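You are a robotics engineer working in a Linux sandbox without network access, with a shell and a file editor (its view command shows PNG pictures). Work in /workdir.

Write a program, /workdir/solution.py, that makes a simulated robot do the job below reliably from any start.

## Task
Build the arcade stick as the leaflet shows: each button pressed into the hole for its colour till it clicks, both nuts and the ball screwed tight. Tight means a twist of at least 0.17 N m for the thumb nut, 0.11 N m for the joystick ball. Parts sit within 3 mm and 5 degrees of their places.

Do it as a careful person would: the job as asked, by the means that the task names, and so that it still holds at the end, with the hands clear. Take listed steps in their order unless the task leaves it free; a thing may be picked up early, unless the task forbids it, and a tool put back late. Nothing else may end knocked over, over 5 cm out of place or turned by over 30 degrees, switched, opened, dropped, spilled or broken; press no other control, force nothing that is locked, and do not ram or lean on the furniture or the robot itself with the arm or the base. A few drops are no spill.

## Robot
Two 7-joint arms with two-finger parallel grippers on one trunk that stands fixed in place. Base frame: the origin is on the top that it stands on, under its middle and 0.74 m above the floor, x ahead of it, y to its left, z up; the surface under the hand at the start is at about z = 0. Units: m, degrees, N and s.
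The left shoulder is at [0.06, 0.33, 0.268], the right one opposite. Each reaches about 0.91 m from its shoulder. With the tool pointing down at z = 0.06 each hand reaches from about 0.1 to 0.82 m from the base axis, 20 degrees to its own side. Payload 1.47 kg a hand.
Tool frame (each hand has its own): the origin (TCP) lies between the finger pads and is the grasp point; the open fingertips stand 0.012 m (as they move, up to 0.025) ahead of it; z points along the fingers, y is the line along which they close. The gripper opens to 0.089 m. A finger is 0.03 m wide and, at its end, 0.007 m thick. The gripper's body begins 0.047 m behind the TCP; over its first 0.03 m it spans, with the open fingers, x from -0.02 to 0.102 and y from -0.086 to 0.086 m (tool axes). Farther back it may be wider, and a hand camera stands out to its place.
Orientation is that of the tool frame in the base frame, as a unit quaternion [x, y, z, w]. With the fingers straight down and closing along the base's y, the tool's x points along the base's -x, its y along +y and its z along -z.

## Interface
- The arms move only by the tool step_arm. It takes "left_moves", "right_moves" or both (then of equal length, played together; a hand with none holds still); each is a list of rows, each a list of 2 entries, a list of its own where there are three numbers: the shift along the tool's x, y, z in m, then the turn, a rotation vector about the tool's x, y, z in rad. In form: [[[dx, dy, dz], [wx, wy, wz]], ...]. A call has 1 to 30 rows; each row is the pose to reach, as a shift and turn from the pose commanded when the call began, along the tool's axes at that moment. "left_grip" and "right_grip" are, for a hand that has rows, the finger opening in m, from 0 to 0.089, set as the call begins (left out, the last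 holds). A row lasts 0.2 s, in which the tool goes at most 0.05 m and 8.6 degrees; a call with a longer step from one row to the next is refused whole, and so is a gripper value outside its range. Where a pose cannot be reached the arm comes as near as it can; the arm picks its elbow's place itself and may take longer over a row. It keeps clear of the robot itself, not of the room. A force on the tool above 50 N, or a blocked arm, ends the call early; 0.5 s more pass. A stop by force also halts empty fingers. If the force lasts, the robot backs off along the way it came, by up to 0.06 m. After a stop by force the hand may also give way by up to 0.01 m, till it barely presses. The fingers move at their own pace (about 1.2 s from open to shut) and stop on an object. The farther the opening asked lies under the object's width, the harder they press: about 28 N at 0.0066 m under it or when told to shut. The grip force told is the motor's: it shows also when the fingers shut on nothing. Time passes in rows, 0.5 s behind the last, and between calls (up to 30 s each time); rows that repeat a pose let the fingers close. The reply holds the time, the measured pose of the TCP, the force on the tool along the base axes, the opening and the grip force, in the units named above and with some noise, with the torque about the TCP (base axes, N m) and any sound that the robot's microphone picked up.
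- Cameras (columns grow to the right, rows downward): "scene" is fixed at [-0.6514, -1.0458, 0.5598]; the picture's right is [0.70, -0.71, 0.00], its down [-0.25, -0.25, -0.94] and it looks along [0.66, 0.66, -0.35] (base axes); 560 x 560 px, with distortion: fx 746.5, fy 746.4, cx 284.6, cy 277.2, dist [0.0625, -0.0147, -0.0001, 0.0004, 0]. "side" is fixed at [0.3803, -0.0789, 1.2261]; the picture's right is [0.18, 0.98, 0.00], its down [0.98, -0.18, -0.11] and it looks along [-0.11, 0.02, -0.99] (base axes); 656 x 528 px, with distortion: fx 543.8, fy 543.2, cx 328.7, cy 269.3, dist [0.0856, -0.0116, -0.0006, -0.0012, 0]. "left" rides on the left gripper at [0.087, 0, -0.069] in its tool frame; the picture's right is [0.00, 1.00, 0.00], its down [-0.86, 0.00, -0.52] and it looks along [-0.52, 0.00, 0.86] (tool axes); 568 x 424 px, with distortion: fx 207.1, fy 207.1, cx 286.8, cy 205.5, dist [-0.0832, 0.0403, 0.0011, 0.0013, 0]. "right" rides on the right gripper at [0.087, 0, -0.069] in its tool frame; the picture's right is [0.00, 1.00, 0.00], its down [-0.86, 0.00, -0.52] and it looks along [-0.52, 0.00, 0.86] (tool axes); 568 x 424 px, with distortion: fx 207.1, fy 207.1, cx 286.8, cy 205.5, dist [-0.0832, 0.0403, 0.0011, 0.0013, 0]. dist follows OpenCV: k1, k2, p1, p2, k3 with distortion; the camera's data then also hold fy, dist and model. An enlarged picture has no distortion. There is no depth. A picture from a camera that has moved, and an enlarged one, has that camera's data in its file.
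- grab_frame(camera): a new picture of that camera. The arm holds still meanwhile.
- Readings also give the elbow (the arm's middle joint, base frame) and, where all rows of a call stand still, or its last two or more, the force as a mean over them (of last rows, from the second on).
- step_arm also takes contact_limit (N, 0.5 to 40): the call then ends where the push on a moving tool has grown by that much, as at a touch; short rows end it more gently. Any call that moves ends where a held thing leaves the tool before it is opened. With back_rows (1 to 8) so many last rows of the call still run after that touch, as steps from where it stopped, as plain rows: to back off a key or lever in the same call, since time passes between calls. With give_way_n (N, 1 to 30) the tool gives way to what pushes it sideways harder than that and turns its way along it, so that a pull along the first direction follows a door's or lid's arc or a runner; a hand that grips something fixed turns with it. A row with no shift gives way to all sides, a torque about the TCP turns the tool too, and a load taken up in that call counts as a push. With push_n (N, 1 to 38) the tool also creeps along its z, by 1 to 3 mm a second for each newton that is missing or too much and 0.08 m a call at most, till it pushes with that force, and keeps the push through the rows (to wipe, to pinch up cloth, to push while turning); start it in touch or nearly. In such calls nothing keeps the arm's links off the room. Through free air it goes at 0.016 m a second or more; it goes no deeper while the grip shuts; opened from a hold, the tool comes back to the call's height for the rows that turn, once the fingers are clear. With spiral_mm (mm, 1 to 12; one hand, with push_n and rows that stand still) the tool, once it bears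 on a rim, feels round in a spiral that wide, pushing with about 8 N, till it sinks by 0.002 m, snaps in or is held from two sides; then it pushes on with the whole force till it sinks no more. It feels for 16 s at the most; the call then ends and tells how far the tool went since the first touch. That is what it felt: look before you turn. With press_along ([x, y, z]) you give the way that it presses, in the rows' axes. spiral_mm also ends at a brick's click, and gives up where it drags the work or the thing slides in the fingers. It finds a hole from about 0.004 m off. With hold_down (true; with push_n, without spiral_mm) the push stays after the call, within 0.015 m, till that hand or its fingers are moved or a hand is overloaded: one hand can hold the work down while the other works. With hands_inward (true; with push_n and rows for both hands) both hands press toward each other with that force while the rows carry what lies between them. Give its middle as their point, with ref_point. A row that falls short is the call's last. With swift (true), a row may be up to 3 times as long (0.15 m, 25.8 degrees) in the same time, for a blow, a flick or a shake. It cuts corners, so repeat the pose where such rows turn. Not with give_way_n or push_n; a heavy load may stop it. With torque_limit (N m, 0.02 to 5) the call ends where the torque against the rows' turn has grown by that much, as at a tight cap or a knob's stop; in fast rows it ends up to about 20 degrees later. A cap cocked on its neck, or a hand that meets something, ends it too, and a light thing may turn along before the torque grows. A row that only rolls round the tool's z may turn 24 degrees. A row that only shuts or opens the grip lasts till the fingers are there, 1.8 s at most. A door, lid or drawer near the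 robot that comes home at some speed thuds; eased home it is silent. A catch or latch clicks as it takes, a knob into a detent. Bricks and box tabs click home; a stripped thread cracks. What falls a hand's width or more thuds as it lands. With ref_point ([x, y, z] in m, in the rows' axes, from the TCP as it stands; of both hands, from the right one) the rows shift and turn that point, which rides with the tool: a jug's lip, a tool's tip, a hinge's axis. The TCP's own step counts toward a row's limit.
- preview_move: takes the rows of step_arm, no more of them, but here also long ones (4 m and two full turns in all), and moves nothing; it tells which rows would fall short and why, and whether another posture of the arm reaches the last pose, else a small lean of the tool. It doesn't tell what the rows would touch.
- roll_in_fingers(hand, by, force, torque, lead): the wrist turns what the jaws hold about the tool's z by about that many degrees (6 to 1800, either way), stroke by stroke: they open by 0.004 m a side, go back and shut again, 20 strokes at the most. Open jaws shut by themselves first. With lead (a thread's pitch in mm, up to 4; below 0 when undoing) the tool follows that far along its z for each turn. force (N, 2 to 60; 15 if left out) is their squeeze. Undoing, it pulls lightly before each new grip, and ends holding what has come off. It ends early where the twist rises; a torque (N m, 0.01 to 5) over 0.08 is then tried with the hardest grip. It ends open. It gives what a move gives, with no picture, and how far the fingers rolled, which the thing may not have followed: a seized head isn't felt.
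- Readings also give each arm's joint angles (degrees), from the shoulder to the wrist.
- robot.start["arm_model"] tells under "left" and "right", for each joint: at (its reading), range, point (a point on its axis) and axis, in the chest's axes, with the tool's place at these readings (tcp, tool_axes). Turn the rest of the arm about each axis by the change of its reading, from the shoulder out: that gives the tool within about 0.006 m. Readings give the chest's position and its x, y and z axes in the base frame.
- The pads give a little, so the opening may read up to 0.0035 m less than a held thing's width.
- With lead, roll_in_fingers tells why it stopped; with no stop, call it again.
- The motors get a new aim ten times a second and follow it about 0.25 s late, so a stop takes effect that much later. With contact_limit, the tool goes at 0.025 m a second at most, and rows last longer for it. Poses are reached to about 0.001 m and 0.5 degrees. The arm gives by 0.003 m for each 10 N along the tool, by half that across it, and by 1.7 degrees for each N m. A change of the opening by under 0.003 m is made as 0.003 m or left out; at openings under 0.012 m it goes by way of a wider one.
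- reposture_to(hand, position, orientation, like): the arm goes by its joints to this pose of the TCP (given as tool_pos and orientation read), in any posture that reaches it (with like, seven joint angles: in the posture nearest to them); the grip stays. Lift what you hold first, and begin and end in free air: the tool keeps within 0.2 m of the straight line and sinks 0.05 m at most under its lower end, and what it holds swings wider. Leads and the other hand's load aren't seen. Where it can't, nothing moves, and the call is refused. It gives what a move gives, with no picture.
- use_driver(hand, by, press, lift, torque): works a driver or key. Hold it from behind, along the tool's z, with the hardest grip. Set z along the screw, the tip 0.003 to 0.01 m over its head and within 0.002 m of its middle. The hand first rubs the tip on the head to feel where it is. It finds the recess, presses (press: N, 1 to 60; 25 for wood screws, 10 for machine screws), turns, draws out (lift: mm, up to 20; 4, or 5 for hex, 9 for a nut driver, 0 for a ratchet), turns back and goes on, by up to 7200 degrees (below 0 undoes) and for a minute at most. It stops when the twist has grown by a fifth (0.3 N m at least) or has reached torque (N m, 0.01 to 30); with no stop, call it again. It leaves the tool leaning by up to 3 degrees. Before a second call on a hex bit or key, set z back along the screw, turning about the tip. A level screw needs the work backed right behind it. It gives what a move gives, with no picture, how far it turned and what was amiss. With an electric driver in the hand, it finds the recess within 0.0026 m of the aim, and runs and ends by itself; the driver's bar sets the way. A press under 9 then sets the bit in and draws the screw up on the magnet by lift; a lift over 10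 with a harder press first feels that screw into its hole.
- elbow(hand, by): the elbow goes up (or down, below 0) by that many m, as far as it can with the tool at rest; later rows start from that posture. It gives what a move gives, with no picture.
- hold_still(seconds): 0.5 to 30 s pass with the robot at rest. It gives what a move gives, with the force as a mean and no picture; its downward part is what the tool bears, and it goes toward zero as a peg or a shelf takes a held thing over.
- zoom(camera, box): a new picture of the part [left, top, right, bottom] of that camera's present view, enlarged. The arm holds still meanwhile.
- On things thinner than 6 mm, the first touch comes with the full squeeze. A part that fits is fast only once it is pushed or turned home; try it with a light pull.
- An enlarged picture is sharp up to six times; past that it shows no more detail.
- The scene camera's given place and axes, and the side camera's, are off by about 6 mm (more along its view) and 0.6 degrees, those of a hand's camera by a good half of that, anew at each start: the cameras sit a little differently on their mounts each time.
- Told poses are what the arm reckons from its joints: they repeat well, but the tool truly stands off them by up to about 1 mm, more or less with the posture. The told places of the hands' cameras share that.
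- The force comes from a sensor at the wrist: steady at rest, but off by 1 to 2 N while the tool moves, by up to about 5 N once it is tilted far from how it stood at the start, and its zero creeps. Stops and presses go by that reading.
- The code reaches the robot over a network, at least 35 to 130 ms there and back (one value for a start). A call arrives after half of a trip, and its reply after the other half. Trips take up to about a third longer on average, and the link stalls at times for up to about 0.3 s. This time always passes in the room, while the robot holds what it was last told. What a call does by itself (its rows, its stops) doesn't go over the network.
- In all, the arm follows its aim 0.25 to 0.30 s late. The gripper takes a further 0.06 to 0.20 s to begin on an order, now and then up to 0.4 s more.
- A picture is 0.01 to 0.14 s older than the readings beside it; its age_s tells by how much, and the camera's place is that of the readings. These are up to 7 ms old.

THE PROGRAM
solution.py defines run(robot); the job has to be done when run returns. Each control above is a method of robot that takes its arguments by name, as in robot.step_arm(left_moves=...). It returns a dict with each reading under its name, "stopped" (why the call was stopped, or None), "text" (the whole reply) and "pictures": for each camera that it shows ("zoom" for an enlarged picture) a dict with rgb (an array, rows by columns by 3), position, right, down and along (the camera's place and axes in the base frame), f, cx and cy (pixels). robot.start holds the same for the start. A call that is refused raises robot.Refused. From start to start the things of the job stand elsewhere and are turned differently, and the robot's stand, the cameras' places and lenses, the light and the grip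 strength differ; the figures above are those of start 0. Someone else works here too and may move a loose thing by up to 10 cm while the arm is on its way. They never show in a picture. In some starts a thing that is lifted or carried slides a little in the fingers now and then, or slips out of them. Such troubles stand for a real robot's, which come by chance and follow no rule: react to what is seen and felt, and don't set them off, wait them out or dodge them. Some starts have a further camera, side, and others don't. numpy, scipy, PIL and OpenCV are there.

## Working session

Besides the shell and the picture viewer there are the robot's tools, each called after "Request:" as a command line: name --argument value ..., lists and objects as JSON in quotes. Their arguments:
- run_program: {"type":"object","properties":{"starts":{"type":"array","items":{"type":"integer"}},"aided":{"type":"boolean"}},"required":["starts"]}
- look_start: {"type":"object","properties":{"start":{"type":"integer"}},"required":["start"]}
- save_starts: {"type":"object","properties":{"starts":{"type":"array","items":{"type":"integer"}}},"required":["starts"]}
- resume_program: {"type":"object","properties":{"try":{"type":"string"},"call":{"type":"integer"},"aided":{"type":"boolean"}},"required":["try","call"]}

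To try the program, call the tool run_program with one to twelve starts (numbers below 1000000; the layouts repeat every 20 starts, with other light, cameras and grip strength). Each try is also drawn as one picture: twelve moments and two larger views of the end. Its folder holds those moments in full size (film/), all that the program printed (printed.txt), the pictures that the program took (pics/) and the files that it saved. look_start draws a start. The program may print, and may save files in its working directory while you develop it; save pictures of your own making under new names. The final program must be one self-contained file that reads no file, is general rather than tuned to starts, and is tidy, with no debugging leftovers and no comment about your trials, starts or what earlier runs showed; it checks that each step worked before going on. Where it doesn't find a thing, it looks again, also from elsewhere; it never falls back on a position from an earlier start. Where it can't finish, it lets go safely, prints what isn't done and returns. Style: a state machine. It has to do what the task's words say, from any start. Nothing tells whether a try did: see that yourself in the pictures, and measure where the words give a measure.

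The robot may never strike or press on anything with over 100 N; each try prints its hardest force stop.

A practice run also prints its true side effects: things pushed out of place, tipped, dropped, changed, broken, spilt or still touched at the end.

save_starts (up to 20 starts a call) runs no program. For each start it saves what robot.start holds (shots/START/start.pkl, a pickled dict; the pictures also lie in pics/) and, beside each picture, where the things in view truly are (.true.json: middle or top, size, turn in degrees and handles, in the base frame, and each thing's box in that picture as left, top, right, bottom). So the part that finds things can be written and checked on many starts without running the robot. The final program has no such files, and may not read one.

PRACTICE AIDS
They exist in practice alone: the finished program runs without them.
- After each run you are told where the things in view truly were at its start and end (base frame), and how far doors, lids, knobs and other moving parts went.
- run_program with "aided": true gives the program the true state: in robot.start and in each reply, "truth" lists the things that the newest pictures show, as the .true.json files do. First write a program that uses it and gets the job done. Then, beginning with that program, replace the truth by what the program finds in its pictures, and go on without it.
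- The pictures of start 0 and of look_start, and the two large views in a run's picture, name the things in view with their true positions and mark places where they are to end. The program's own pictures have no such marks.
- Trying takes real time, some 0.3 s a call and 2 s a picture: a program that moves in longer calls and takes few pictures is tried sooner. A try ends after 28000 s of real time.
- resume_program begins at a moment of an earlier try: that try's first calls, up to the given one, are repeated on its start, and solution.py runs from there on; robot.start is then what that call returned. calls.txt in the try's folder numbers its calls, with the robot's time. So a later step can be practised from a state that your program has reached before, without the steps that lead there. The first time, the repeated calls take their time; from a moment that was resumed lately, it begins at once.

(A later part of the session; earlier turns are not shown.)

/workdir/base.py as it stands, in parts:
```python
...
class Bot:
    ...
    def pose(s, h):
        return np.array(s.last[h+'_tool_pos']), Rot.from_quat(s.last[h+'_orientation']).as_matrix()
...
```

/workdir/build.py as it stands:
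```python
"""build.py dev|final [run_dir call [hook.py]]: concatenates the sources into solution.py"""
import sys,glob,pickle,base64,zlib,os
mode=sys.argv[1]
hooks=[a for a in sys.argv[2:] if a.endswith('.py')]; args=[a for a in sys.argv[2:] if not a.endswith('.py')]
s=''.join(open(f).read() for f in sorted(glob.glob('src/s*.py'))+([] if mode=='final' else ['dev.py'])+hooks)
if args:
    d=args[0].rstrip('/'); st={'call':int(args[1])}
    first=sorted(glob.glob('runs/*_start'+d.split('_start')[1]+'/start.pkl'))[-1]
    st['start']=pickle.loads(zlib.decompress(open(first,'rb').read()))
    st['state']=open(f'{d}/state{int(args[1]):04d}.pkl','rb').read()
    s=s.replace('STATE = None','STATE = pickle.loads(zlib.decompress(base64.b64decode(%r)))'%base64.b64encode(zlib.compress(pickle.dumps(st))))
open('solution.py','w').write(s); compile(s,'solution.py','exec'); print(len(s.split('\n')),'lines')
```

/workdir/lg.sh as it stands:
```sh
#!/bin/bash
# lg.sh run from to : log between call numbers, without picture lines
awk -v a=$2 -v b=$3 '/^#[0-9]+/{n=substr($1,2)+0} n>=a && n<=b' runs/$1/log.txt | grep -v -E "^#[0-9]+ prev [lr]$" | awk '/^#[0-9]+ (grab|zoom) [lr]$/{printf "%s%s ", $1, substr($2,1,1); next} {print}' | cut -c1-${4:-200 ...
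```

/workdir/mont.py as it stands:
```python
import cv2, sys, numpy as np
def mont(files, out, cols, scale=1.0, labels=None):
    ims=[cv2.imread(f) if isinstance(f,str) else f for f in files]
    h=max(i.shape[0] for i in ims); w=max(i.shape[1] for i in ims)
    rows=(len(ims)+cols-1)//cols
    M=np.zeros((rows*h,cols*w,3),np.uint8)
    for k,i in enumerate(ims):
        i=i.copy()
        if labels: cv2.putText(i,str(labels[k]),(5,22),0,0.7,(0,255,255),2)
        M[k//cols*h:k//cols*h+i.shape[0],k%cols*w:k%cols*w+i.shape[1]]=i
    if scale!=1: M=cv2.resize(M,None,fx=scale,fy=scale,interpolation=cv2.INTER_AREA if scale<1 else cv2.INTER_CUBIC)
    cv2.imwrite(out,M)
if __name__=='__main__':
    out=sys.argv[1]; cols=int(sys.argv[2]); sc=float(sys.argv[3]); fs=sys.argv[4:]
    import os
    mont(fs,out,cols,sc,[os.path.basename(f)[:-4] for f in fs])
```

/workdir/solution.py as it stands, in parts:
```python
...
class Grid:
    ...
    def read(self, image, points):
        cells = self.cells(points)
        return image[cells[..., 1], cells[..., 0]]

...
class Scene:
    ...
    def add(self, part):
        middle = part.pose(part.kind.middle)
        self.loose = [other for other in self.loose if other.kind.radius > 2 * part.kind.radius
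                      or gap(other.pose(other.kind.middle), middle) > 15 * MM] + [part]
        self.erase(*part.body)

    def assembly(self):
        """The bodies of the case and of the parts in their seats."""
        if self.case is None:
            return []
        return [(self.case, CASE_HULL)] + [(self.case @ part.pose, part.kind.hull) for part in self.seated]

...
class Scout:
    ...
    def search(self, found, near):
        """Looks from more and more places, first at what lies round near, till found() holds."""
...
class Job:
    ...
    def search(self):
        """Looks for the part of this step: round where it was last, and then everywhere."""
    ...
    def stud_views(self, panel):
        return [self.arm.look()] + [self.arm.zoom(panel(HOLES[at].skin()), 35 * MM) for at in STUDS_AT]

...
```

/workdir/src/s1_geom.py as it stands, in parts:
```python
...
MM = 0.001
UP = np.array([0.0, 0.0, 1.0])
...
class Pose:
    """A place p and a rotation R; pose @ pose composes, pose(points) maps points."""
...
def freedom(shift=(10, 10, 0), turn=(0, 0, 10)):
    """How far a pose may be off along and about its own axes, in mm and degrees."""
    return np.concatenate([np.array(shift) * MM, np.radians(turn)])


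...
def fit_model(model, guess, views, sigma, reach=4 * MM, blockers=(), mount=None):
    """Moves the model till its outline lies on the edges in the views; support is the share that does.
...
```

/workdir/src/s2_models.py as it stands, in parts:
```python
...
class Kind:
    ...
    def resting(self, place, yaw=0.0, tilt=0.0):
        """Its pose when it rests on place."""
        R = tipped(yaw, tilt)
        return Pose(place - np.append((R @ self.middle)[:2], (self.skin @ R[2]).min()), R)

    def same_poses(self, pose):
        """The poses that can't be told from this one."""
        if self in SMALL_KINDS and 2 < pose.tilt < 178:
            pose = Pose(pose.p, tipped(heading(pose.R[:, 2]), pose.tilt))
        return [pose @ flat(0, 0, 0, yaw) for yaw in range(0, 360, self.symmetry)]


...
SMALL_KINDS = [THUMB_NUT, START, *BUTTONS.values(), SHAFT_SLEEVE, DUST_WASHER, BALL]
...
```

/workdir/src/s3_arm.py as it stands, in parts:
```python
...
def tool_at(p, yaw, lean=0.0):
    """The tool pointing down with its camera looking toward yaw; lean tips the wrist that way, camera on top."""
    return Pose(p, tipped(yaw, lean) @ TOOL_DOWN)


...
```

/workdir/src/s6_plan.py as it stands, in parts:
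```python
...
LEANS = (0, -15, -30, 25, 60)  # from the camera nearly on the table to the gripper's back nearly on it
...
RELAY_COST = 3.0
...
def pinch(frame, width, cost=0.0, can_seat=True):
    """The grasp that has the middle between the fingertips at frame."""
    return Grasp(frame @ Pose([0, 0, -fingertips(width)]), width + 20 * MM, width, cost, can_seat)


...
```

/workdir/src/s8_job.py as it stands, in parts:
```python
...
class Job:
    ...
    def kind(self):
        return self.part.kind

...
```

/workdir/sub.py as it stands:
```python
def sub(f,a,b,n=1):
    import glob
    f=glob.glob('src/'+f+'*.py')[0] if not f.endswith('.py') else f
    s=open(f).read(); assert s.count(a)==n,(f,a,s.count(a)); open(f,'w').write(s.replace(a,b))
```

```bash
cd /workdir && cat src/s6_plan.py; cat t25.py
```

```text
# ---------------------------------------------------------------- which arm takes a part how, and by which way

PANEL_HOLE_PAIRS = [((-15, 5), (61, -20)), ((-15, 5), (23, -20)), ((-15, 5), (-15, -35)), ((-15, -35), (23, 20))]
LEANS = (0, -15, -30, 25, 60)  # from the camera nearly on the table to the gripper's back nearly on it
BY_THE_SHAFT = (9, 57)  # girth and waist, for a joystick that has fallen
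UPTURNED_NUT_WAIST = 5.5
RELAY_COST = 3.0
THREAD_STROKE = 160
COLUMN_BERTH = 80 * MM  # the robot keeps its hand this far from the axis of the arm's base
WRIST_BERTH = 80 * MM  # round the arm's last bend, which comes low when the hand leans far


@dataclass
class Grasp:
    """The tool's pose in the part's frame; the fingers' opening round the part, on it, and as ordered for the grip."""
    tool: Pose
    opening: float
    width: float
    cost: float = 0.0
    can_seat: bool = True
    stance: Stance = USUAL  # it can't be changed with the part in the hand
    shut: float = 0.0


@dataclass
class Move:
    arm: Arm
    grasp: Grasp
    start: Pose
    goal: Pose
    cost: float
    seats: bool = True


def pinch(frame, width, cost=0.0, can_seat=True):
    """The grasp that has the middle between the fingertips at frame."""
    return Grasp(frame @ Pose([0, 0, -fingertips(width)]), width + 20 * MM, width, cost, can_seat)


def panel_grasps(pose):
    """The leaning fingers dip a corner each into two holes."""
    depth = min(10.5 * MM, pose.p[2] + 2 * MM)
    for pair in PANEL_HOLE_PAIRS:
        for a, b in (np.array(pair) * MM, np.array(pair[::-1]) * MM):
            span = gap(a, b)
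            tool = tool_at([*(a + b) / 2, -depth], heading(b - a) + 90, 45) @ Pose([15 * MM, 0, -fingertips(span - 30 * MM)])
            for swing in (0, 30, -30, 60, -60):
                cost = 0.05 / span + abs(swing) / 60
                yield Grasp(tool, span - 9 * MM, span - 27 * MM, cost, True, elbow_up(swing), span - 37 * MM)


def leaning_grasps(part, yaw, girth, waist):
    """The fingers take the part at its waist with their lower corner, which stays off what the part rests on."""
    kind = part.kind
    tilt = part.pose.tilt if kind is not BOARD and part.pose.tilt > 2 else 0
    support = part.pose(UP * CARD.z1)[2] if kind is BOARD else part.skin[:, 2].min()
    depth = part.pose(UP * waist * MM)[2] - support - 1.5 * MM
    from_tip = np.clip(0.45 * depth, 3.5 * MM, 7 * MM)
    for lean, side in itertools.product(LEANS, (1, -1) if 0 < tilt < 178 else (1,)):
        sine, cosine = abs(np.sin(np.radians(lean))), np.cos(np.radians(lean))
        from_edge = min(15 * MM, (depth - from_tip * cosine) / max(sine, 1e-6))
        if from_edge > 3 * MM and (lean or tilt):
            frame = tool_at(UP * waist * MM, yaw, lean - side * tilt) @ Pose([np.sign(lean) * (15 * MM - from_edge), 0, from_tip])
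            yield pinch(frame, girth * MM, 0.5 + abs(lean) / 100, False)


def grasps(part):
    kind = part.kind
    if kind is PANEL:
        yield from panel_grasps(part.pose)
        return
    waist = UPTURNED_NUT_WAIST if kind is THUMB_NUT and part.pose.tilt > 120 else kind.waist
    for yaw in (0, 180) if kind is BOARD else (0,):
        yield pinch(tool_at(UP * kind.tips * MM, yaw), kind.width * MM)
        yield from leaning_grasps(part, yaw, kind.girth, waist)
    if kind is JOYSTICK and part.pose.tilt > 2:
        yield from leaning_grasps(part, 0, *BY_THE_SHAFT)
    for yaw in (90, 270) if kind is BOARD else ():
        yield pinch(tool_at(UP * kind.tips * MM, yaw), 2 * BLOCK.half[0], 0.5)
    if kind in SMALL_KINDS and 60 < part.pose.tilt < 120:
        length = kind.skin[:, 2].max()
        for side, aside in itertools.product((1, -1), (0, 10, -10)):  # off its middle, the fingers keep clear of a wall
            by_its_ends = Pose([5 * MM, aside * MM, length / 2], np.array([[0, side, 0], [0, 0, side], [1, 0, 0]]).T)
            yield pinch(by_its_ends, length, 1.0 + abs(aside) / 5, False)


def release_opening(kind, grasp):
    """Just wide enough to let go."""
    return grasp.opening - 3 * MM if kind is PANEL else grasp.width + (12 if kind in (BOARD, JOYSTICK) else 7) * MM


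def on_thread(part, seat):
    return part.kind in TIGHT and gap(part.pose.p, seat.p) < 5 * MM and part.pose.tilt < 10


def ramp(value, scale):
    return np.maximum(0.0, value / scale) ** 2


class Planner:
    """Chooses the arm, the grasp and the place to bring a part to."""

    def __init__(self, arms, scene):
        self.arms, self.scene = arms, scene
        self.failed = []  # the arms and tool poses that didn't serve in this step
        self.relayed = 0  # how often its part was put down again

    def other(self, arm):
        return next(other for other in self.arms if other is not arm)

    def distance_cost(self, arm, point):
        radius, apart = gap(point, arm.base), gap(point, self.other(arm).base)
        return (ramp(0.22 - radius, 0.05) + ramp(0.125 - radius, 0.004) + ramp(radius - 0.55, 0.06)
                + ramp(0.26 - apart, 0.035) + ramp(0.21 - apart, 0.012))

    def strain(self, arm, tool, stance, screws, bodies):
        """How awkward a pose is for an arm; one that screws needs room to turn to the right."""
        cost, turn = self.distance_cost(arm, tool([0, 0, -0.2])), arm.bearing(tool)[2]
        over = stance == TURNED_OVER
        q = None if cost > 12 or over and (tool.tilt < 165 or not -140 < turn < 25) else arm.chain.posture(tool, stance)
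        if q is None and stance == USUAL and not screws and tool.tilt > 175 and gap(tool.p, arm.base) < 0.22:
            q, cost = arm.chain.posture(tool, elbow_up(60)), cost + 2 * RELAY_COST  # folded up tight, the arm swings its elbow out
        if q is None:
            return np.inf
        if screws:
            cost += ((turn - (15 if over else THREAD_STROKE / 2)) / 20) ** 2
        wrist = arm.chain.forward(q)[1][5]
        if wrist[2] < 0.2:
            cost += ramp(WRIST_BERTH - min(self.scene.clearance(wrist[None], bodies)), 5 * MM)
        tried = [difference(tool, pose) for who, pose in self.failed if who is arm]
        return (cost + (1.5 if over else ramp(abs(q[4]) - 70, 60)) + (q[6] / 150) ** 4
                + sum(10.0 for distance, angle in tried if distance < 25 * MM and angle < 20))

    def best_pose(self, arm, grasp, poses, bodies, slack=0.5 * MM, screws=False):
        """The cost and the best of these poses of a part. Only the fingers may reach below the table, by a few times slack."""
        tools = [pose @ grasp.tool for pose in poses]
        skin = gripper_skin(grasp.opening)
        points = np.array([tool(skin) for tool in tools])
        costs = ramp(-points[..., 2].min(axis=1), slack)
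        body = points[:, skin[:, 2] < -40 * MM]
        costs[(costs > 6) | (body[..., 2].min(axis=1) < 4 * MM)] = np.inf
        costs += 6 * np.any(body[..., 2] < self.scene.grid.read(self.scene.bounds(), body), axis=1)
        known, unknown = self.scene.clearance(points[costs < np.inf], bodies)
        costs[costs < np.inf] += 4 * np.exp(-known / (3 * MM)) + 4 * np.exp(-unknown / (12 * MM))
        costs += ramp(np.array([abs(tool.R[2, 1]) for tool in tools]) - 0.2, 0.15)
        costs += ramp(COLUMN_BERTH - gap(points, arm.base).min(axis=1), 5 * MM)
        best = (np.inf, poses[0])
        for k in np.argsort(costs):
            if costs[k] < best[0]:
                cost = costs[k] + self.strain(arm, tools[k], grasp.stance, screws, bodies)
                best = min(best, (cost, poses[k]), key=lambda entry: entry[0])
        return best

    def moves(self, arm, part, goals, seats):
        """The ways of bringing a part to one of the goals in one grip."""
        kind, bodies = part.kind, self.scene.bodies(but=part)
        choices = [grasp for grasp in grasps(part) if grasp.can_seat or not seats]
        if kind is not PANEL and min(gap(part.pose.p, arm.base), gap(goals[0].p, arm.base)) < 0.23:
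            choices += [replace(grasp, stance=TURNED_OVER) for grasp in choices]
        for grasp in choices:
            first, start = self.best_pose(arm, grasp, kind.same_poses(part.pose), bodies)
            if first < np.inf:
                slim = replace(grasp, opening=release_opening(kind, grasp))
                second, end = self.best_pose(arm, slim, goals, bodies, 5 * MM, seats and kind in TIGHT)
                if second < np.inf and (kind is not PANEL or self.same_posture(arm, grasp, start, end)):
                    yield Move(arm, grasp, start, end, first + second + grasp.cost, seats)

    @staticmethod
    def same_posture(arm, grasp, start, end):
        """Whether the wrist needn't turn over between the two."""
        a, b = (arm.chain.posture(pose @ grasp.tool, grasp.stance) for pose in (start, end))
        return abs(a[2] - b[2]) < 20 and abs(a[4] - b[4]) < 130 and abs(a[6] - b[6]) < 170

    def rest_for(self, part, arm, then):
        """A free place where arm can put the part down and then can take it up; a toppled part needs more room."""
        places, room = self.scene.free_places(part.kind.radius + 20 * MM, part)
        toppled = part.pose.tilt > 45
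        costs = (self.distance_cost(arm, places) + self.distance_cost(then, places) + gap(places, part.pose.p)
                 + gap(places, self.scene.case.p) + ramp(0.05 + 0.06 * toppled - room, 0.03)
                 + toppled * ramp(0.36 - gap(places, arm.base), 0.05))
        return flat(*places[np.argmin(costs)], self.scene.case.yaw) if len(places) else None

    def rest_near(self, part, arm, grasp):
        """A free place and turn for putting down a part that is in the hand."""
        rest = self.rest_for(part, arm, arm)
        cost, pose = (np.inf, None) if rest is None else self.best_pose(
            arm, grasp, part.kind.same_poses(rest), self.scene.bodies(), 5 * MM)
        return pose if cost < np.inf else part.pose

    def least_cost(self, arm, part, goal, seats):
        return min((move.cost for move in self.moves(arm, part, part.kind.same_poses(goal), seats)), default=np.inf)

    def relays(self, part, seat):
        """Moves that put the part down again: within better reach, upright, or on its side on the way to that."""
        kind = part.kind
        then = min(self.arms, key=lambda arm: self.distance_cost(arm, seat.p))
        for arm in self.arms:
            rest = self.rest_for(part, arm, then)
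            if rest is None:
                continue
            onward = self.least_cost(then, Part(kind, rest), seat, True)
            is_hard_to_retake = kind is DUST_WASHER
            choices = [(RELAY_COST * (4 if is_hard_to_retake else 1), kind.same_poses(rest))]
            for turn in (90, -90) if part.pose.tilt > 45 else ():
                lying = kind.resting(rest.p, heading(rest.p - arm.base) + turn, 90)
                righting = min(self.least_cost(arm, Part(kind, lying), rest, False), 10 * RELAY_COST)
                choices.append(((2.5 + self.relayed) * RELAY_COST + righting, either_way(lying)))
            for extra, goals in choices:
                for move in self.moves(arm, part, goals, False):
                    yield replace(move, cost=move.cost + extra + onward)

    def plan(self, part, goal, seats=True):
        """The best next move for a part on its way to a goal."""
        options = [move for arm in self.arms for move in self.moves(arm, part, part.kind.same_poses(goal), seats)]
        awkward = min((move.cost for move in options), default=np.inf) > RELAY_COST
        if awkward and part.kind is not PANEL and not on_thread(part, goal):
            options += self.relays(part, goal)
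        return min((move for move in options if move.cost < np.inf), key=lambda move: move.cost, default=None)


class Router:
    """Finds ways for the hand. They are made of knots: azimuth and radius round the arm's base, and share of the turn."""

    def __init__(self, planner):
        self.planner, self.scene, self.grid = planner, planner.scene, planner.scene.grid

    def routes(self, arm, end, load=None):
        """Lists of poses from the arm's aim to end, the best first. load is a held part and the tool's pose in its frame.

        A held part stays low and off holes and other parts, so that it comes to no harm if it falls. A large one
        has more room under it, as it can sag a long way in the fingers."""
        part, grip = load or (None, None)
        skin, tops = gripper_skin(arm.width), self.scene.tops(but=part)
        ways = [self.ring_way(arm, end, 0.0, 1.0), self.ring_way(arm, end, 0.26, 0.40)]
        if part is None:
            tops = np.maximum(tops, max((other.skin[:, 2].max() for other in self.scene.loose), default=0.0)) + 7 * MM
        else:
            skin = np.concatenate([skin, grip.inverse()(part.kind.skin)])
            ways += [self.safe_way(arm, end, part.kind.radius, tops)] * (part.kind is not PANEL)
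        margin = (5 if part is None or part.kind in SMALL_KINDS else 14) * MM
        tops = cv2.dilate(np.where(tops > 0.3, 0.07, tops), disc(3)) + margin
        paths = [self.lifted(self.sweep(arm, arm.aim, end, knots), skin, tops, part is None) + [end] for knots in ways]
        peaks = [max(pose.p[2] for pose in path) for path in paths]
        return paths[2:] + (paths[:2] if peaks[0] < peaks[1] + 30 * MM else paths[1::-1])

    @staticmethod
    def ring_way(arm, end, inner, outer):
        """In or out to a ring between these radii, round it, and on to end."""
        (azimuth0, radius0, _), (azimuth1, radius1, _) = arm.bearing(arm.aim), arm.bearing(end)
        ring0, ring1 = np.clip([radius0, radius1], inner, outer)
        return np.array([[azimuth0, radius0, 0], [azimuth0, ring0, 0], [azimuth1, ring1, 1], [azimuth1, radius1, 1]])

    def safe_way(self, arm, end, radius, tops):
        """The way along which a part of that radius would fall least far."""
        cover = disc((max(radius, 22 * MM) + 20 * MM) / self.grid.step)
        needed = np.maximum(cv2.dilate(tops, cover), cv2.dilate(tops, disc(0.13 / self.grid.step)) - 0.08)
        fall = needed - cv2.erode(tops, cover)
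        cost = 1 + fall / (6 * MM) + 5 * np.minimum(self.planner.distance_cost(arm, self.grid.xy), 100)
        places = uniform_filter1d(self.grid.cheapest_way(cost, arm.aim.p, end.p), 5, axis=0, mode="nearest")
        places = np.vstack([arm.aim.p[:2], places[4:-3:4], end.p[:2]]) - arm.base[:2]
        return np.column_stack([heading(places.T), gap(places, [0, 0]), np.linspace(0, 1, len(places))])

    def sweep(self, arm, start, end, knots):
        """Poses at short steps along the knots.

        A tool that changes its lean points down on the way; one that keeps leaning far turns the short way."""
        leans = [Pose(R=about_z(-tool_yaw(pose)) @ pose.R) for pose in (start, end)]
        if difference(*leans)[1] > 20:
            first, last = (tool_at(pose.p, tool_yaw(pose)) for pose in (start, end))
            return ([between(start, first, k / 6) for k in range(6)] + self.sweep(arm, first, last, knots)
                    + [between(last, end, k / 6) for k in range(1, 7)])
        (azimuth0, _, turn0), (azimuth1, _, turn1) = arm.bearing(start), arm.bearing(end)
        if start.R[2, 2] > -0.8:
            turn1 = turn0 + azimuth0 - azimuth1 + wrap(tool_yaw(end) - tool_yaw(start))
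        turning = abs(turn1 - turn0) + difference(*leans)[1]
        poses = [start]
        for a, b in zip(knots, knots[1:]):
            swing, stretch, share = np.abs(b - a)
            count = int(np.ceil(max(np.hypot(np.radians(swing) * max(a[1], b[1]), stretch) / 0.024, (swing + share * turning) / 8)))
            for azimuth, radius, share in np.linspace(a, b, count + 1)[1:]:
                place = arm.polar(azimuth, radius, start.p[2] + (end.p[2] - start.p[2]) * share).p
                poses.append(Pose(place, about_z(azimuth + 180 + turn0 + (turn1 - turn0) * share) @ between(*leans, share).R))
        return poses

    def lifted(self, poses, skin, tops, no_lower):
        """The poses, each at the height at which these points of the hand clear the tops."""
        points = np.array([pose(skin) for pose in poses])
        heights = np.array([pose.p[2] for pose in poses])
        needed = maximum_filter1d(heights + (self.grid.read(tops, points) - points[..., 2]).max(axis=1), 3)
        needed = np.maximum(needed, heights) if no_lower else needed
        return [pose.raised(height - pose.p[2]) for pose, height in zip(poses, needed)]
exec(open('off.py').read())
import sys
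def explain(job):
    mv=job.move; P=job.planner; S=job.scene
    print(mv.arm.name,'cost',round(mv.cost,1),'seats',mv.seats,'grasp',round(mv.grasp.cost,2),show(mv.start),'->',show(mv.goal))
    for pose,op in ((mv.start,mv.grasp.opening),(mv.goal,release_opening(job.kind,mv.grasp))):
        tool=pose@mv.grasp.tool; skin=gripper_skin(op); pts=tool(skin); bodies=S.bodies(but=job.part)
        k,u=S.clearance(pts[:,None],bodies); body=pts[skin[:,2]<-.04]
        print('  tool',show(tool),'low',mm(pts[:,2].min()),'bodylow',mm(body[:,2].min()),'known',mm(k.min()),mm(skin[k.argmin()]),mm(pts[k.argmin()]),'unknown',mm(u.min()),'under',np.any(body[:,2]<S.grid.read(S.bounds(),body)),'strain',round(P.strain(mv.arm,tool,mv.grasp.stance,False,bodies),1))
if __name__=='__main__':
  for a in sys.argv[1:]:
    run,n=a.split(':'); job=job_at(run,int(n)); job.choose(); explain(job)
```

```bash
cd /workdir && ./lg.sh 072_start196 474 492 230 | grep -v "^ *fit "; grep -n "^== [AC][PH]\|TROUBLE\|DROP" runs/072_start199/log.txt | grep -i "washer" | head -20 | cut -c1-190
```

```text
#474z >>  fit check thumb nut [357.  272.7  50. ] yaw -105.5 tilt 0.0 moved [-1.  -3.2 -0.5] sup 0.97 n 64
== CHOOSE after #474 
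== APPROACH after #474 thumb nut left cost 114.3 seats False stance 0/0 from [390.2 206.1  12.6] yaw 0.0 tilt 180.0 to [404.8 606.7  12.3] yaw 64.2 tilt 90.0
#476 768s step l  p 358.9,272.6,199.6 q 9,-32,2,151,1,61,-10 F 1,0,-0 w 37.2/0 
#477 769s step l grip=0.0445 p 359.1,272.5,199.9 q 9,-32,2,151,1,61,-10 F 0,1,-0 w 44.5/0 
#478 771s repo l  p 365.1,216.7,200.2 q 13,-2,2,123,7,88,12 F 0,0,0 w 44.5/0 
#480 773s step l  p 393.0,206.2,120.5 q 13,10,3,123,8,76,12 F 0,0,0 w 44.5/0 
== LOCATE after #480 
#481g #482z >>  fit locate thumb nut [390.7 205.5  13.2] yaw 0.0 tilt 180.0 moved [ 0.5  0.6 -0.5] sup 0.96 n 75
>>  fit locate thumb nut [390.7 205.5  13.2] yaw 0.0 tilt 180.0 moved [-2.5  0.6 -0.6] sup 0.96 n 75
>>  fit locate thumb nut [390.7 205.5  13.1] yaw 0.0 tilt 180.0 moved [ 3.5  0.6 -0.5] sup 0.96 n 75
>>  fit locate thumb nut [390.7 205.5  13.2] yaw 0.0 tilt 180.0 moved [ 0.5  3.6 -0.5] sup 0.96 n 75
>>  fit locate thumb nut [390.7 205.5  13.2] yaw 0.0 tilt 180.0 moved [ 0.5 -2.4 -0.5] sup 0.96 n 75
>>  fit locate thumb nut [390.8 205.5  13.3] yaw 0.0 tilt 180.0 moved [0.6 0.6 2.3] sup 0.96 n 75
>>  fit locate thumb nut [390.6 205.5  13.1] yaw 0.0 tilt 180.0 moved [ 0.4  0.6 -3.4] sup 0.96 n 75
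>>  fit better_end thumb nut [390.7 205.5  -3.9] yaw -180.0 tilt 0.0 moved [ 0. -0. -0.] sup 0.82 n 54
#483 778s step l lim=8 p 394.4,205.4,67.1 q 13,16,3,125,8,68,11 F 0,1,5 w 44.5/0 
#484z >>  fit locate thumb nut [391.1 205.7  13.6] yaw 0.0 tilt 180.0 moved [ 0.4 -0.2 -0.4] sup 0.95 n 146
== PICK after #484 
#485 779s step l lim=6 p 394.4,205.3,67.0 q 13,16,3,125,8,68,11 F 1,1,1 w 44.5/0 stopped in row 1 (left hand): TOUCH
!! TROUBLE pick the fingers met something on their way to the thumb nut
== RECOVER after #485 
#486 781s step l  p 394.0,204.8,126.7 q 13,10,3,122,8,77,12 F 0,0,-0 w 44.5/0 
== SEARCH after #486 
#488 783s step l  p 365.3,215.7,200.0 q 12,-2,3,123,8,88,13 F 1,0,-0 w 44.5/0 
#489 784s repo l  p 389.6,206.3,199.7 q 20,-21,0,143,0,58,-0 F 0,0,-0 w 44.5/0 
#490g #491z >>  add thumb nut [390.9 206.   14.7] yaw 180.0 tilt 180.0
#492z == CHOOSE after #492 
== APPROACH after #492 thumb nut left cost 76.0 seats False stance 0/0 from [390.9 206.   14.7] yaw -165.0 tilt 180.0 to [404.8 606.7  12.3] yaw -52.3 tilt 90.0
2348:== APPROACH after #1358 washer right cost 5.4 seats True stance 0/0 from [ 453.9 -226.7   19. ] yaw 180.0 tilt 0.0 to [286.7 234.6  50.5] yaw -104.7 tilt 0.0
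2381:>> DROP washer 28 of 35 [286.8 135.4  69.3] yaw -113.0 tilt 0.3
2398:== APPROACH after #1388 washer right cost 30.1 seats False stance 0/0 from [280.5 138.9  50.7] yaw -45.5 tilt 50.4 to [329.2 -99.   19. ] yaw -49.6 tilt 90.0
2419:!! TROUBLE locate the washer is not where it was
2435:== APPROACH after #1409 washer left cost 27.5 seats False stance 0/0 from [281.5 139.8  51.5] yaw 122.9 tilt 53.3 to [450.8 639.   19. ] yaw -115.0 tilt 90.0
2459:!! TROUBLE pick the fingers met something on their way to the washer
2476:== APPROACH after #1433 washer left cost 31.0 seats False stance 0/0 from [281.2 139.6  50.6] yaw -54.7 tilt 52.6 to [450.8 639.   19. ] yaw 128.5 tilt 90.0
2495:!! TROUBLE locate the washer is not where it was
2512:== APPROACH after #1453 washer right cost 26.9 seats True stance 0/0 from [282.1 139.4  52.7] yaw -57.4 tilt 53.6 to [287.1 235.   50.3] yaw -104.9 tilt 0.0
2534:!! TROUBLE pick the fingers met something on their way to the washer
2551:== APPROACH after #1475 washer left cost 10.8 seats True stance 0/0 from [284.6 136.   58. ] yaw -152.9 tilt 13.3 to [287.7 233.8  49.9] yaw 165.1 tilt 0.0
2577:!! TROUBLE pick the fingers did not close on the washer as meant
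2592:== APPROACH after #1499 washer left cost 11.0 seats True stance 0/0 from [283.8 137.8  57.8] yaw 165.3 tilt 12.9 to [286.9 234.8  50. ] yaw 165.2 tilt 0.0
2614:!! TROUBLE pick the fingers met something on their way to the washer
2628:== APPROACH after #1518 washer left cost 10.6 seats True stance 0/0 from [284.  137.8  58.3] yaw 135.0 tilt 13.3 to [286.7 234.8  49.7] yaw 165.2 tilt 0.0
2651:!! TROUBLE pick the fingers met something on their way to the washer
2668:== APPROACH after #1541 washer left cost 11.8 seats True stance 0/0 from [284.  137.6  57.8] yaw 105.8 tilt 13.1 to [286.9 235.1  50. ] yaw 165.2 tilt 0.0
2690:!! TROUBLE pick the fingers met something on their way to the washer
2704:== APPROACH after #1560 washer left cost 11.0 seats True stance 0/0 from [284.1 137.6  58.3] yaw 31.3 tilt 13.0 to [287.3 235.   49.7] yaw 165.1 tilt 0.0
2727:!! TROUBLE pick the fingers did not close on the washer as meant
```

```bash
cd /workdir && python3 t25.py 072_start196:474 072_start196:492 072_start196:551; python3 mont.py my/a.png 2 1 runs/072_start196/p0481.jpg runs/072_start196/p0482.jpg runs/072_start196/p0484.jpg runs/072_start196/p0490.jpg
```

```text
left cost 114.3 seats False grasp 0.8 [390.2  206.13  12.65] yaw 0.00 tilt 180.00 -> [404.81 606.73  12.33] yaw 64.23 tilt 90.00
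  tool [393.06 206.13  30.22] yaw 0.00 tilt 150.00 low 2.22 bodylow 19.92 known -9.52 [-15.5  -27.4   23.38] [367.95 233.52  17.72] unknown 34.38 under False strain 0.0
  tool [394.07 620.64  15.18] yaw -52.34 tilt 120.00 low -10.54 bodylow 4.9 known 100.0 [ -27.49   56.   -120.  ] [277.85 679.57  51.37] unknown 38.2 under False strain 1.1
left cost 76.0 seats False grasp 1.1 [390.89 205.97  14.72] yaw -165.00 tilt 180.00 -> [404.81 606.73  12.33] yaw -52.34 tilt 90.00
  tool [403.93 209.46  28.67] yaw -165.00 tilt 120.00 low 3.55 bodylow 18.39 known -7.63 [15.5  27.4  23.38] [369.79 228.68  30.4 ] unknown 0.0 under True strain 1.5
  tool [396.29 617.77  25.82] yaw 127.66 tilt 150.00 low -3.22 bodylow 15.52 known 100.0 [ -27.49   56.   -120.  ] [418.51 680.63 143.49] unknown 99.32 under False strain 0.0
right cost 145.0 seats False grasp 0.8 [390.5  206.07  12.68] yaw 0.00 tilt 180.00 -> [217.29 -84.38  12.33] yaw -94.42 tilt 90.00
  tool [393.35 206.07  30.25] yaw 0.00 tilt 150.00 low 2.25 bodylow 19.95 known -9.22 [-15.5  -27.4   23.38] [368.24 233.47  17.75] unknown 30.56 under False strain 5.4
  tool [232.35 -93.42  15.18] yaw 149.02 tilt 120.00 low -10.54 bodylow 4.9 known -5.33 [-39.    21.06 -61.6 ] [ 305.64 -112.87   12.2 ] unknown 171.96 under False strain 1.5
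```

View /workdir/my/a.png

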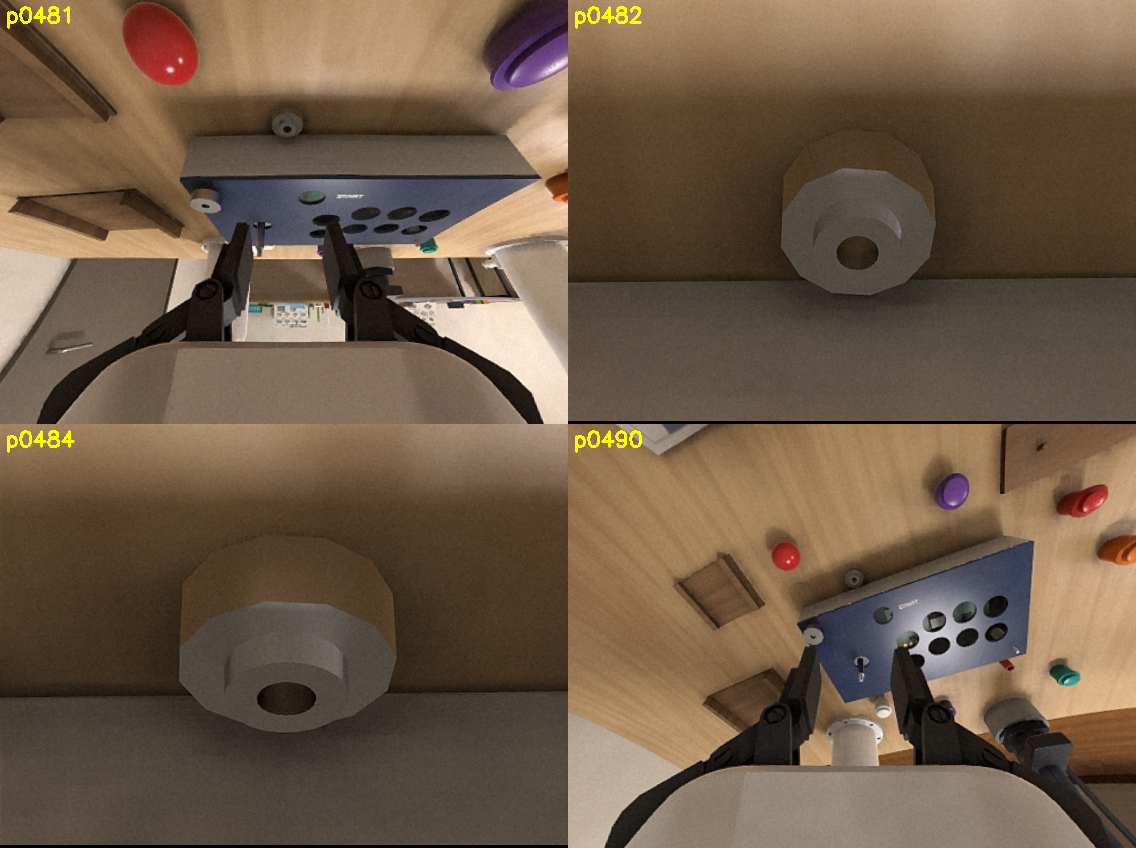

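```bash
cd /workdir && grep -n "def resting" -A10 src/*.py | cut -d- -f3- ; grep -n "def same_poses" -A10 src/*.py | cut -d- -f3-; python3 - <<'E'
from sub import sub
sub('s6','''    for lean, side in itertools.product(LEANS, (1, -1) if 0 < tilt < 178 else (1,)):
        sine, cosine = abs(np.sin(np.radians(lean))), np.cos(np.radians(lean))
        from_edge = min(15 * MM, (depth - from_tip * cosine) / max(sine, 1e-6))
        if from_edge > 3 * MM and (lean or tilt):
            frame = tool_at(UP * waist * MM, yaw, lean - side * tilt) @ Pose([np.sign(lean) * (15 * MM - from_edge), 0, from_tip])
            yield pinch(frame, girth * MM, 0.5 + abs(lean) / 100, False)
''','''    holds = [(lean, 15 * MM, 0.5 + abs(lean) / 100) for lean in LEANS if lean or tilt]
    holds += [(0, 8 * MM, 4.0)] * (kind in SMALL_KINDS)  # for a part that lies against a wall
    for (lean, inset, cost), side in itertools.product(holds, (1, -1) if 0 < tilt < 178 else (1,)):
        sine, cosine = abs(np.sin(np.radians(lean))), np.cos(np.radians(lean))
        from_edge = min(inset, (depth - from_tip * cosine) / max(sine, 1e-6))
        if from_edge > 3 * MM:
            frame = tool_at(UP * waist * MM, yaw, lean - side * tilt) @ Pose([np.copysign(15 * MM - from_edge, lean), 0, from_tip])
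            yield pinch(frame, girth * MM, cost, False)
''')
sub('s6','''            for extra, goals in choices:
''','''            if part.pose.tilt > 135:
                choices.append(((12 + 4 * self.relayed) * RELAY_COST, kind.same_poses(kind.resting(rest.p, 0, 180))))
            for extra, goals in choices:
''')
sub('s6','''within better reach, upright, or on its side on the way to that."""''','''within better reach, upright, or on its side or in the open on the way to that."""''')
E
python3 build.py dev; python3 t25.py 072_start196:474 072_start196:492; cat t21.py; cat h_stop.py; grep -c REFUSED <(./lg.sh 072_start196 0 474); ls -d runs/07* runs/067*
```

```text
src/s2_models.py:222:    def resting(self, place, yaw=0.0, tilt=0.0):
        """Its pose when it rests on place."""
        R = tipped(yaw, tilt)
        return Pose(place - np.append((R @ self.middle)[:2], (self.skin @ R[2]).min()), R)

    def same_poses(self, pose):
        """The poses that can't be told from this one."""
        if self in SMALL_KINDS and 2 < pose.tilt < 178:
            pose = Pose(pose.p, tipped(heading(pose.R[:, 2]), pose.tilt))
        return [pose @ flat(0, 0, 0, yaw) for yaw in range(0, 360, self.symmetry)]

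src/s2_models.py:227:    def same_poses(self, pose):
        """The poses that can't be told from this one."""
        if self in SMALL_KINDS and 2 < pose.tilt < 178:
            pose = Pose(pose.p, tipped(heading(pose.R[:, 2]), pose.tilt))
        return [pose @ flat(0, 0, 0, yaw) for yaw in range(0, 360, self.symmetry)]


def button_kind(name, hue, size):
    return Kind(name, hue, button_model(size, hue), button_solids(size), size - 6, 25, size + 3, 22.7, lying=84)


2654 lines
left cost 41.9 seats False grasp 4.0 [390.2  206.13  12.65] yaw 0.00 tilt 180.00 -> [410. 600.  13.] yaw 60.00 tilt 180.00
  tool [397.2  206.13  28.55] yaw 0.00 tilt 180.00 low 5.17 bodylow 75.55 known 4.24 [-15.5  -27.4  -14.62] [381.7  233.52  43.17] unknown 87.86 under False strain 0.0
  tool [413.5  606.06  28.9 ] yaw 60.00 tilt 180.00 low 4.32 bodylow 75.9 known 100.0 [ -27.49   56.   -120.  ] [448.25 554.25 148.9 ] unknown 103.14 under False strain 0.0
left cost 41.7 seats False grasp 4.0 [390.89 205.97  14.72] yaw 0.00 tilt 180.00 -> [410. 600.  13.] yaw 60.00 tilt 180.00
  tool [397.89 205.97  30.63] yaw 0.00 tilt 180.00 low 7.25 bodylow 77.63 known 4.93 [-15.5  -27.4  -14.62] [382.39 233.37  45.25] unknown 87.86 under False strain 0.0
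  tool [413.5  606.06  28.9 ] yaw 60.00 tilt 180.00 low 4.32 bodylow 75.9 known 100.0 [ -27.49   56.   -120.  ] [448.25 554.25 148.9 ] unknown 103.14 under False strain 0.0
exec(open('off.py').read())
import sys,time
# re-run the planner on every CHOOSE of a run and compare with what was chosen
for run in sys.argv[1:]:
    L=open(f'runs/{run}/log.txt').read().split('\n')
    for i,l in enumerate(L):
        if l.startswith('== CHOOSE') and L[i+1].startswith('== APPROACH'):
            n=int(re.search(r'#(\d+)',l)[1]); m=re.search(r'#\d+ (.*) (left|right) cost (\S+) seats (\w+)',L[i+1])
            job=job_at(run,n)
            if job.state is not State.CHOOSE: continue
            try: job.choose()
            except Exception as e: print(run,n,'EXC',repr(e)); continue
            mv=job.move
            if mv.arm.name!=m[2] or abs(mv.cost-float(m[3]))>0.15: print(run,n,m.groups(),'->',mv.arm.name,round(mv.cost,1),mv.seats,'tool tilts',round((mv.start@mv.grasp.tool).tilt),round((mv.goal@mv.grasp.tool).tilt))

def HOOK(job):
    choose = Job.choose
    Job.choose = lambda self: State.DONE if len(self.scene.seated) >= STOP_AT else choose(self)
STOP_AT = 5
1
runs/067_start188
runs/067_start189
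runs/067_start190
runs/067_start191
runs/067_start192
runs/067_start193
runs/067_start194
runs/067_start195
runs/070_start190
runs/071_start190
runs/072_start196
runs/072_start197
runs/072_start198
runs/072_start199
```

```bash
cd /workdir && python3 build.py dev runs/072_start196 474 h_stop.py; sed -n '472,475p' runs/072_start196/calls.txt | cut -c1-120
```

```text
2659 lines
472 762.7 s step_arm
473 762.9 s zoom
474 766.2 s preview_move
475 767.6 s step_arm
```

Request:
resume_program --try "runs/072_start196" --call 473

```text
start 196: the program ran to its end; ended at 1008 s after 114 calls; force stops 0; side effects: none; picture: runs/073_start196/film.png
truly, at the start (base frame, m): circuit board middle [0.474, 0.466, 0.016], turned 111.0 degrees; joystick unit middle [0.465, 0.169, 0.039], turned -28.0 degrees; button panel middle [0.223, 0.476, 0.026], turned -83.0 degrees; shaft sleeve middle [0.173, 0.017, 0.015], turned 114.0 degrees; dust washer middle [0.454, -0.225, 0.019], turned -90.0 degrees; thumb nut middle [0.397, -0.205, 0.007], turned 125.0 degrees; thumb nut middle [0.583, -0.195, 0.007], turned -142.0 degrees; orange arcade button middle [0.314, -0.115, 0.015], turned -124.0 degrees; teal arcade button middle [0.102, -0.085, 0.015], turned 34.0 degrees; white arcade button middle [0.536, -0.122, 0.015], turned -46.0 degrees; purple arcade button middle [0.085, 0.127, 0.015], turned -121.0 degrees; teal arcade button middle [0.322, -0.21, 0.015], turned -40.0 degrees; purple arcade button middle [0.449, 0.075, 0.015], turned -49.0 degrees; orange arcade button middle [0.545, -0.005, 0.015], turned 40.0 degrees; white arcade button middle [0.139, 0.243, 0.015], turned 148.0 degrees; start button middle [0.389, -0.057, 0.015],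 turned 133.0 degrees
truly, at the end (base frame, m): circuit board middle [0.297, 0.11, 0.018], turned -90.0 degrees; joystick unit middle [0.289, 0.236, 0.047], turned 180.0 degrees; button panel middle [0.296, 0.15, 0.048], turned -90.0 degrees; shaft sleeve middle [0.173, 0.017, 0.015], turned 114.0 degrees; dust washer middle [0.454, -0.225, 0.019], turned -90.0 degrees; thumb nut middle [0.235, 0.029, 0.057], turned -65.0 degrees; thumb nut middle [0.359, 0.273, 0.057], turned -2.0 degrees; orange arcade button middle [0.314, -0.115, 0.015], turned -124.0 degrees; teal arcade button middle [0.102, -0.085, 0.015], turned 34.0 degrees; white arcade button middle [0.536, -0.122, 0.015], turned -46.0 degrees; purple arcade button middle [0.085, 0.127, 0.015], turned -121.0 degrees; teal arcade button middle [0.322, -0.21, 0.015], turned -40.0 degrees; purple arcade button middle [0.449, 0.075, 0.015], turned -49.0 degrees; orange arcade button middle [0.545, -0.005, 0.015], turned 40.0 degrees; white arcade button middle [0.139, 0.243, 0.015], turned 148.0 degrees; start button middle [0.389, -0.057, 0.015], turned 133.0 degrees
APPROACH: the left hand was stopped short: out of reach
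LOCATE: the thumb nut is not where it was
calls 588 time 1008s cpu 16s hues ['orange', 'teal', 'grey', 'purple', 'teal', 'purple', 'orange', 'grey']
```

```bash
cd /workdir && cp -r src bak/src_073 && python3 build.py dev && timeout 500 python3 t21.py 067_start188 067_start191 067_start193; python3 build.py final && python3 - <<'E'
import ast,re,collections
src=open('solution.py').read(); t=ast.parse(src)
names=collections.Counter(re.findall(r'[A-Za-z_]\w*',src))
defs=set()
for n in ast.walk(t):
    if isinstance(n,(ast.FunctionDef,ast.ClassDef)): defs.add(n.name)
    elif isinstance(n,ast.Name) and isinstance(n.ctx,ast.Store): defs.add(n.id)
    elif isinstance(n,ast.Attribute) and isinstance(n.ctx,ast.Store): defs.add(n.attr)
    elif isinstance(n,ast.arg): defs.add(n.arg)
    elif isinstance(n,ast.alias): defs.add((n.asname or n.name).split('.')[0])
print('once:',[d for d in sorted(defs) if names[d]==1])
print('long:',[(i+1,len(l)) for i,l in enumerate(src.split('\n')) if len(l)>136])
for i,l in enumerate(src.split('\n')):
    if re.search(r'open\(|pickle|truth|imwrite|TODO|debug|note\(|\bruns?/|start \d|trial|sleep',l): print(i+1,l)
print([l.strip() for l in src.split('\n') if 'print(' in l])
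E
head -30 solution.py; grep -n "#" solution.py | grep -v "# ----" | sed 's/.*# //' | cut -c1-150
```

```text
2654 lines
067_start188 444 ('start button', 'left', '2.4', 'True') -> left 2.6 True tool tilts 180 180
067_start191 612 ('teal button', 'right', '13.0', 'False') -> right 11.2 False tool tilts 165 170
067_start191 848 ('ball', 'right', '0.9', 'True') -> right 1.1 True tool tilts 180 180
2553 lines
once: ['FINGER_THICKNESS', '__call__', '__matmul__', 'align', 'approach', 'carry', 'check', 'choose', 'come_back', 'insert', 'locate', 'make_room', 'pick', 'prepare', 'press', 'recover', 'set_down', 'stop', 'survey', 'tighten']
long: [(2497, 140)]
['print(f"{self.state.name}: {trouble}")', 'print("The leaflet\'s colour plan can\'t be read.")', 'print(f"No {kind.name} is to be found.")', 'print(f"STOP: {trouble}")', 'print("Not done: " + ", ".join(missing) if missing else "The arcade stick is built.")']
"""Builds the arcade stick that the leaflet shows, with two arms and their hand cameras."""
import itertools
import re
from dataclasses import dataclass, replace
from enum import Enum, auto

import cv2
import numpy as np
from scipy.ndimage import maximum_filter1d, uniform_filter1d
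from scipy.sparse import csgraph, csr_matrix
from scipy.spatial.transform import Rotation

MM = 0.001
UP = np.array([0.0, 0.0, 1.0])


# ---------------------------------------------------------------- geometry

def rotation(vector):
    return cv2.Rodrigues(np.array(vector, float))[0]


def rotation_vector(matrix):
    return Rotation.from_matrix(matrix).as_rotvec()


def about_z(degrees):
    return rotation([0, 0, np.radians(degrees)])


Each contrast is higher on the part, and scaled so that a step of 1 is the weakest true edge.
The case and the panel share their axes: x runs from the joystick to the buttons, y toward START.
where the washer rests on its wooden peg
the main solid first
between the fingers, in the grip that seats it
height of the fingertips over its foot, in that grip
between the fingers, in a leaning grip
height at which that grip takes it
a turn that leaves it the same
heights that it is commonly found at
its tilt when it lies on its side
N m, half as much again as the least that is tight
the wrist flipped: it reaches closer to the base
for each newton along the tool
the wooden stands of the parts are lower than this
of what isn't wood
above 0 where the wood is the table's, not a stand's
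from the camera nearly on the table to the gripper's back nearly on it
girth and waist, for a joystick that has fallen
the robot keeps its hand this far from the axis of the arm's base
round the arm's last bend, which comes low when the hand leans far
it can't be changed with the part in the hand
for a part that lies against a wall
off its middle, the fingers keep clear of a wall
the arms and tool poses that didn't serve in this step
how often its part was put down again
folded up tight, the arm swings its elbow out
few edges show of a black part that lies among black ones
the kind that may lie in any way, and on the case too
glare whitens it
Heights of a part's foot over its seat in mm: for each look on its way in, and once it has entered.
Parts with little play: how high over the seat they meet an edge, and the shifts that are tried there (mm, degrees).
from an arm's base; nearer to it the hand has little room to turn
the tool's pose in the frame of the held part
where that part is to go; in the case's frame if it is a seat
in this grip: at the seat, and to another place
where the part of this step was last
where the panel lay
the part of this step
how the ball is taken to lie when its bore doesn't show
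so it gets turned over, and its bore comes into sight
```

```bash
cd /workdir && grep -n "FINGER_THICKNESS" src/*.py; sed -n 2495,2499p solution.py
```

```text
src/s1_geom.py:286:FINGER_THICKNESS = 7 * MM
        self.measure_case([arm.look()])
        arm.move((self.target @ grasp.tool).raised(WAY_IN[PANEL][0][-1] * MM), contact_limit=8)
        fit = fit_model(case_model, scene.case, self.stud_views(self.target), freedom((3, 3, 3), (1, 1, 1)), 2.5 * MM, scene.assembly()[1:])
        if fit.support > 0.5:
            self.goal = scene.case.inverse() @ fit.pose @ self.step.pose
```

```bash
cd /workdir && sed -n 282,290p src/s1_geom.py; python3 - <<'E'
from sub import sub
sub('s1','FINGER_THICKNESS = 7 * MM\n','')
sub('s8','''        fit = fit_model(case_model, scene.case, self.stud_views(self.target), freedom((3, 3, 3), (1, 1, 1)), 2.5 * MM, scene.assembly()[1:])
''','''        views, sigma = self.stud_views(self.target), freedom((3, 3, 3), (1, 1, 1))
        fit = fit_model(case_model, scene.case, views, sigma, 2.5 * MM, scene.assembly()[1:])
''')
E
sed -n 278,292p src/s1_geom.py; python3 build.py final; python3 -c "
import re;s=open('/workdir/solution.py').read();print(len(re.findall(r'\n\n\n\n',s)))"; cat ver.py; grep -n "FINGER_THICK" *.py | head
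```

```text
# ---------------------------------------------------------------- the gripper and its camera

OPEN = 0.089
FINGER_WIDTH = 32 * MM
FINGER_THICKNESS = 7 * MM
CAMERA_IN_TOOL = Pose([0.087, 0, -0.069], np.array([[0, 1, 0], [-0.8565, 0, -0.5161], [-0.5161, 0, 0.8565]]).T)


def fingertips(opening):
            groups.append(edges.shown_by(contrast))
    return groups


# ---------------------------------------------------------------- the gripper and its camera

OPEN = 0.089
FINGER_WIDTH = 32 * MM
CAMERA_IN_TOOL = Pose([0.087, 0, -0.069], np.array([[0, 1, 0], [-0.8565, 0, -0.5161], [-0.5161, 0, 0.8565]]).T)


def fingertips(opening):
    """How far the fingertips stand ahead of the TCP: they swing on links 55 mm long."""
    return np.sqrt(0.055 ** 2 - (opening / 2 - 0.009) ** 2) - 0.030

2553 lines
0
import sys, re, glob, os
from mont import mont
files, labels = [], []
for d in sys.argv[1:]:
    L = open(d + '/log.txt').read().split('\n')
    snaps = sum('snap' in l for l in L if l.startswith('#'))
    tw = [re.sub(r'.*?(torque=\S+).*', r'\1', l) for l in L if l.startswith('#') and 'twist' in l]
    ball = [l for l in L if 'fit check ball' in l]
    print(d, 'snaps', snaps, 'twists', tw, ball[-1][19:] if ball else None)
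    ps = sorted(glob.glob(d + '/p[0-9]*.jpg'))
    files.append(ps[-1]); labels.append(d.split('start')[-1])
mont(files, 'my/a.png', 3, 0.7, labels)
```

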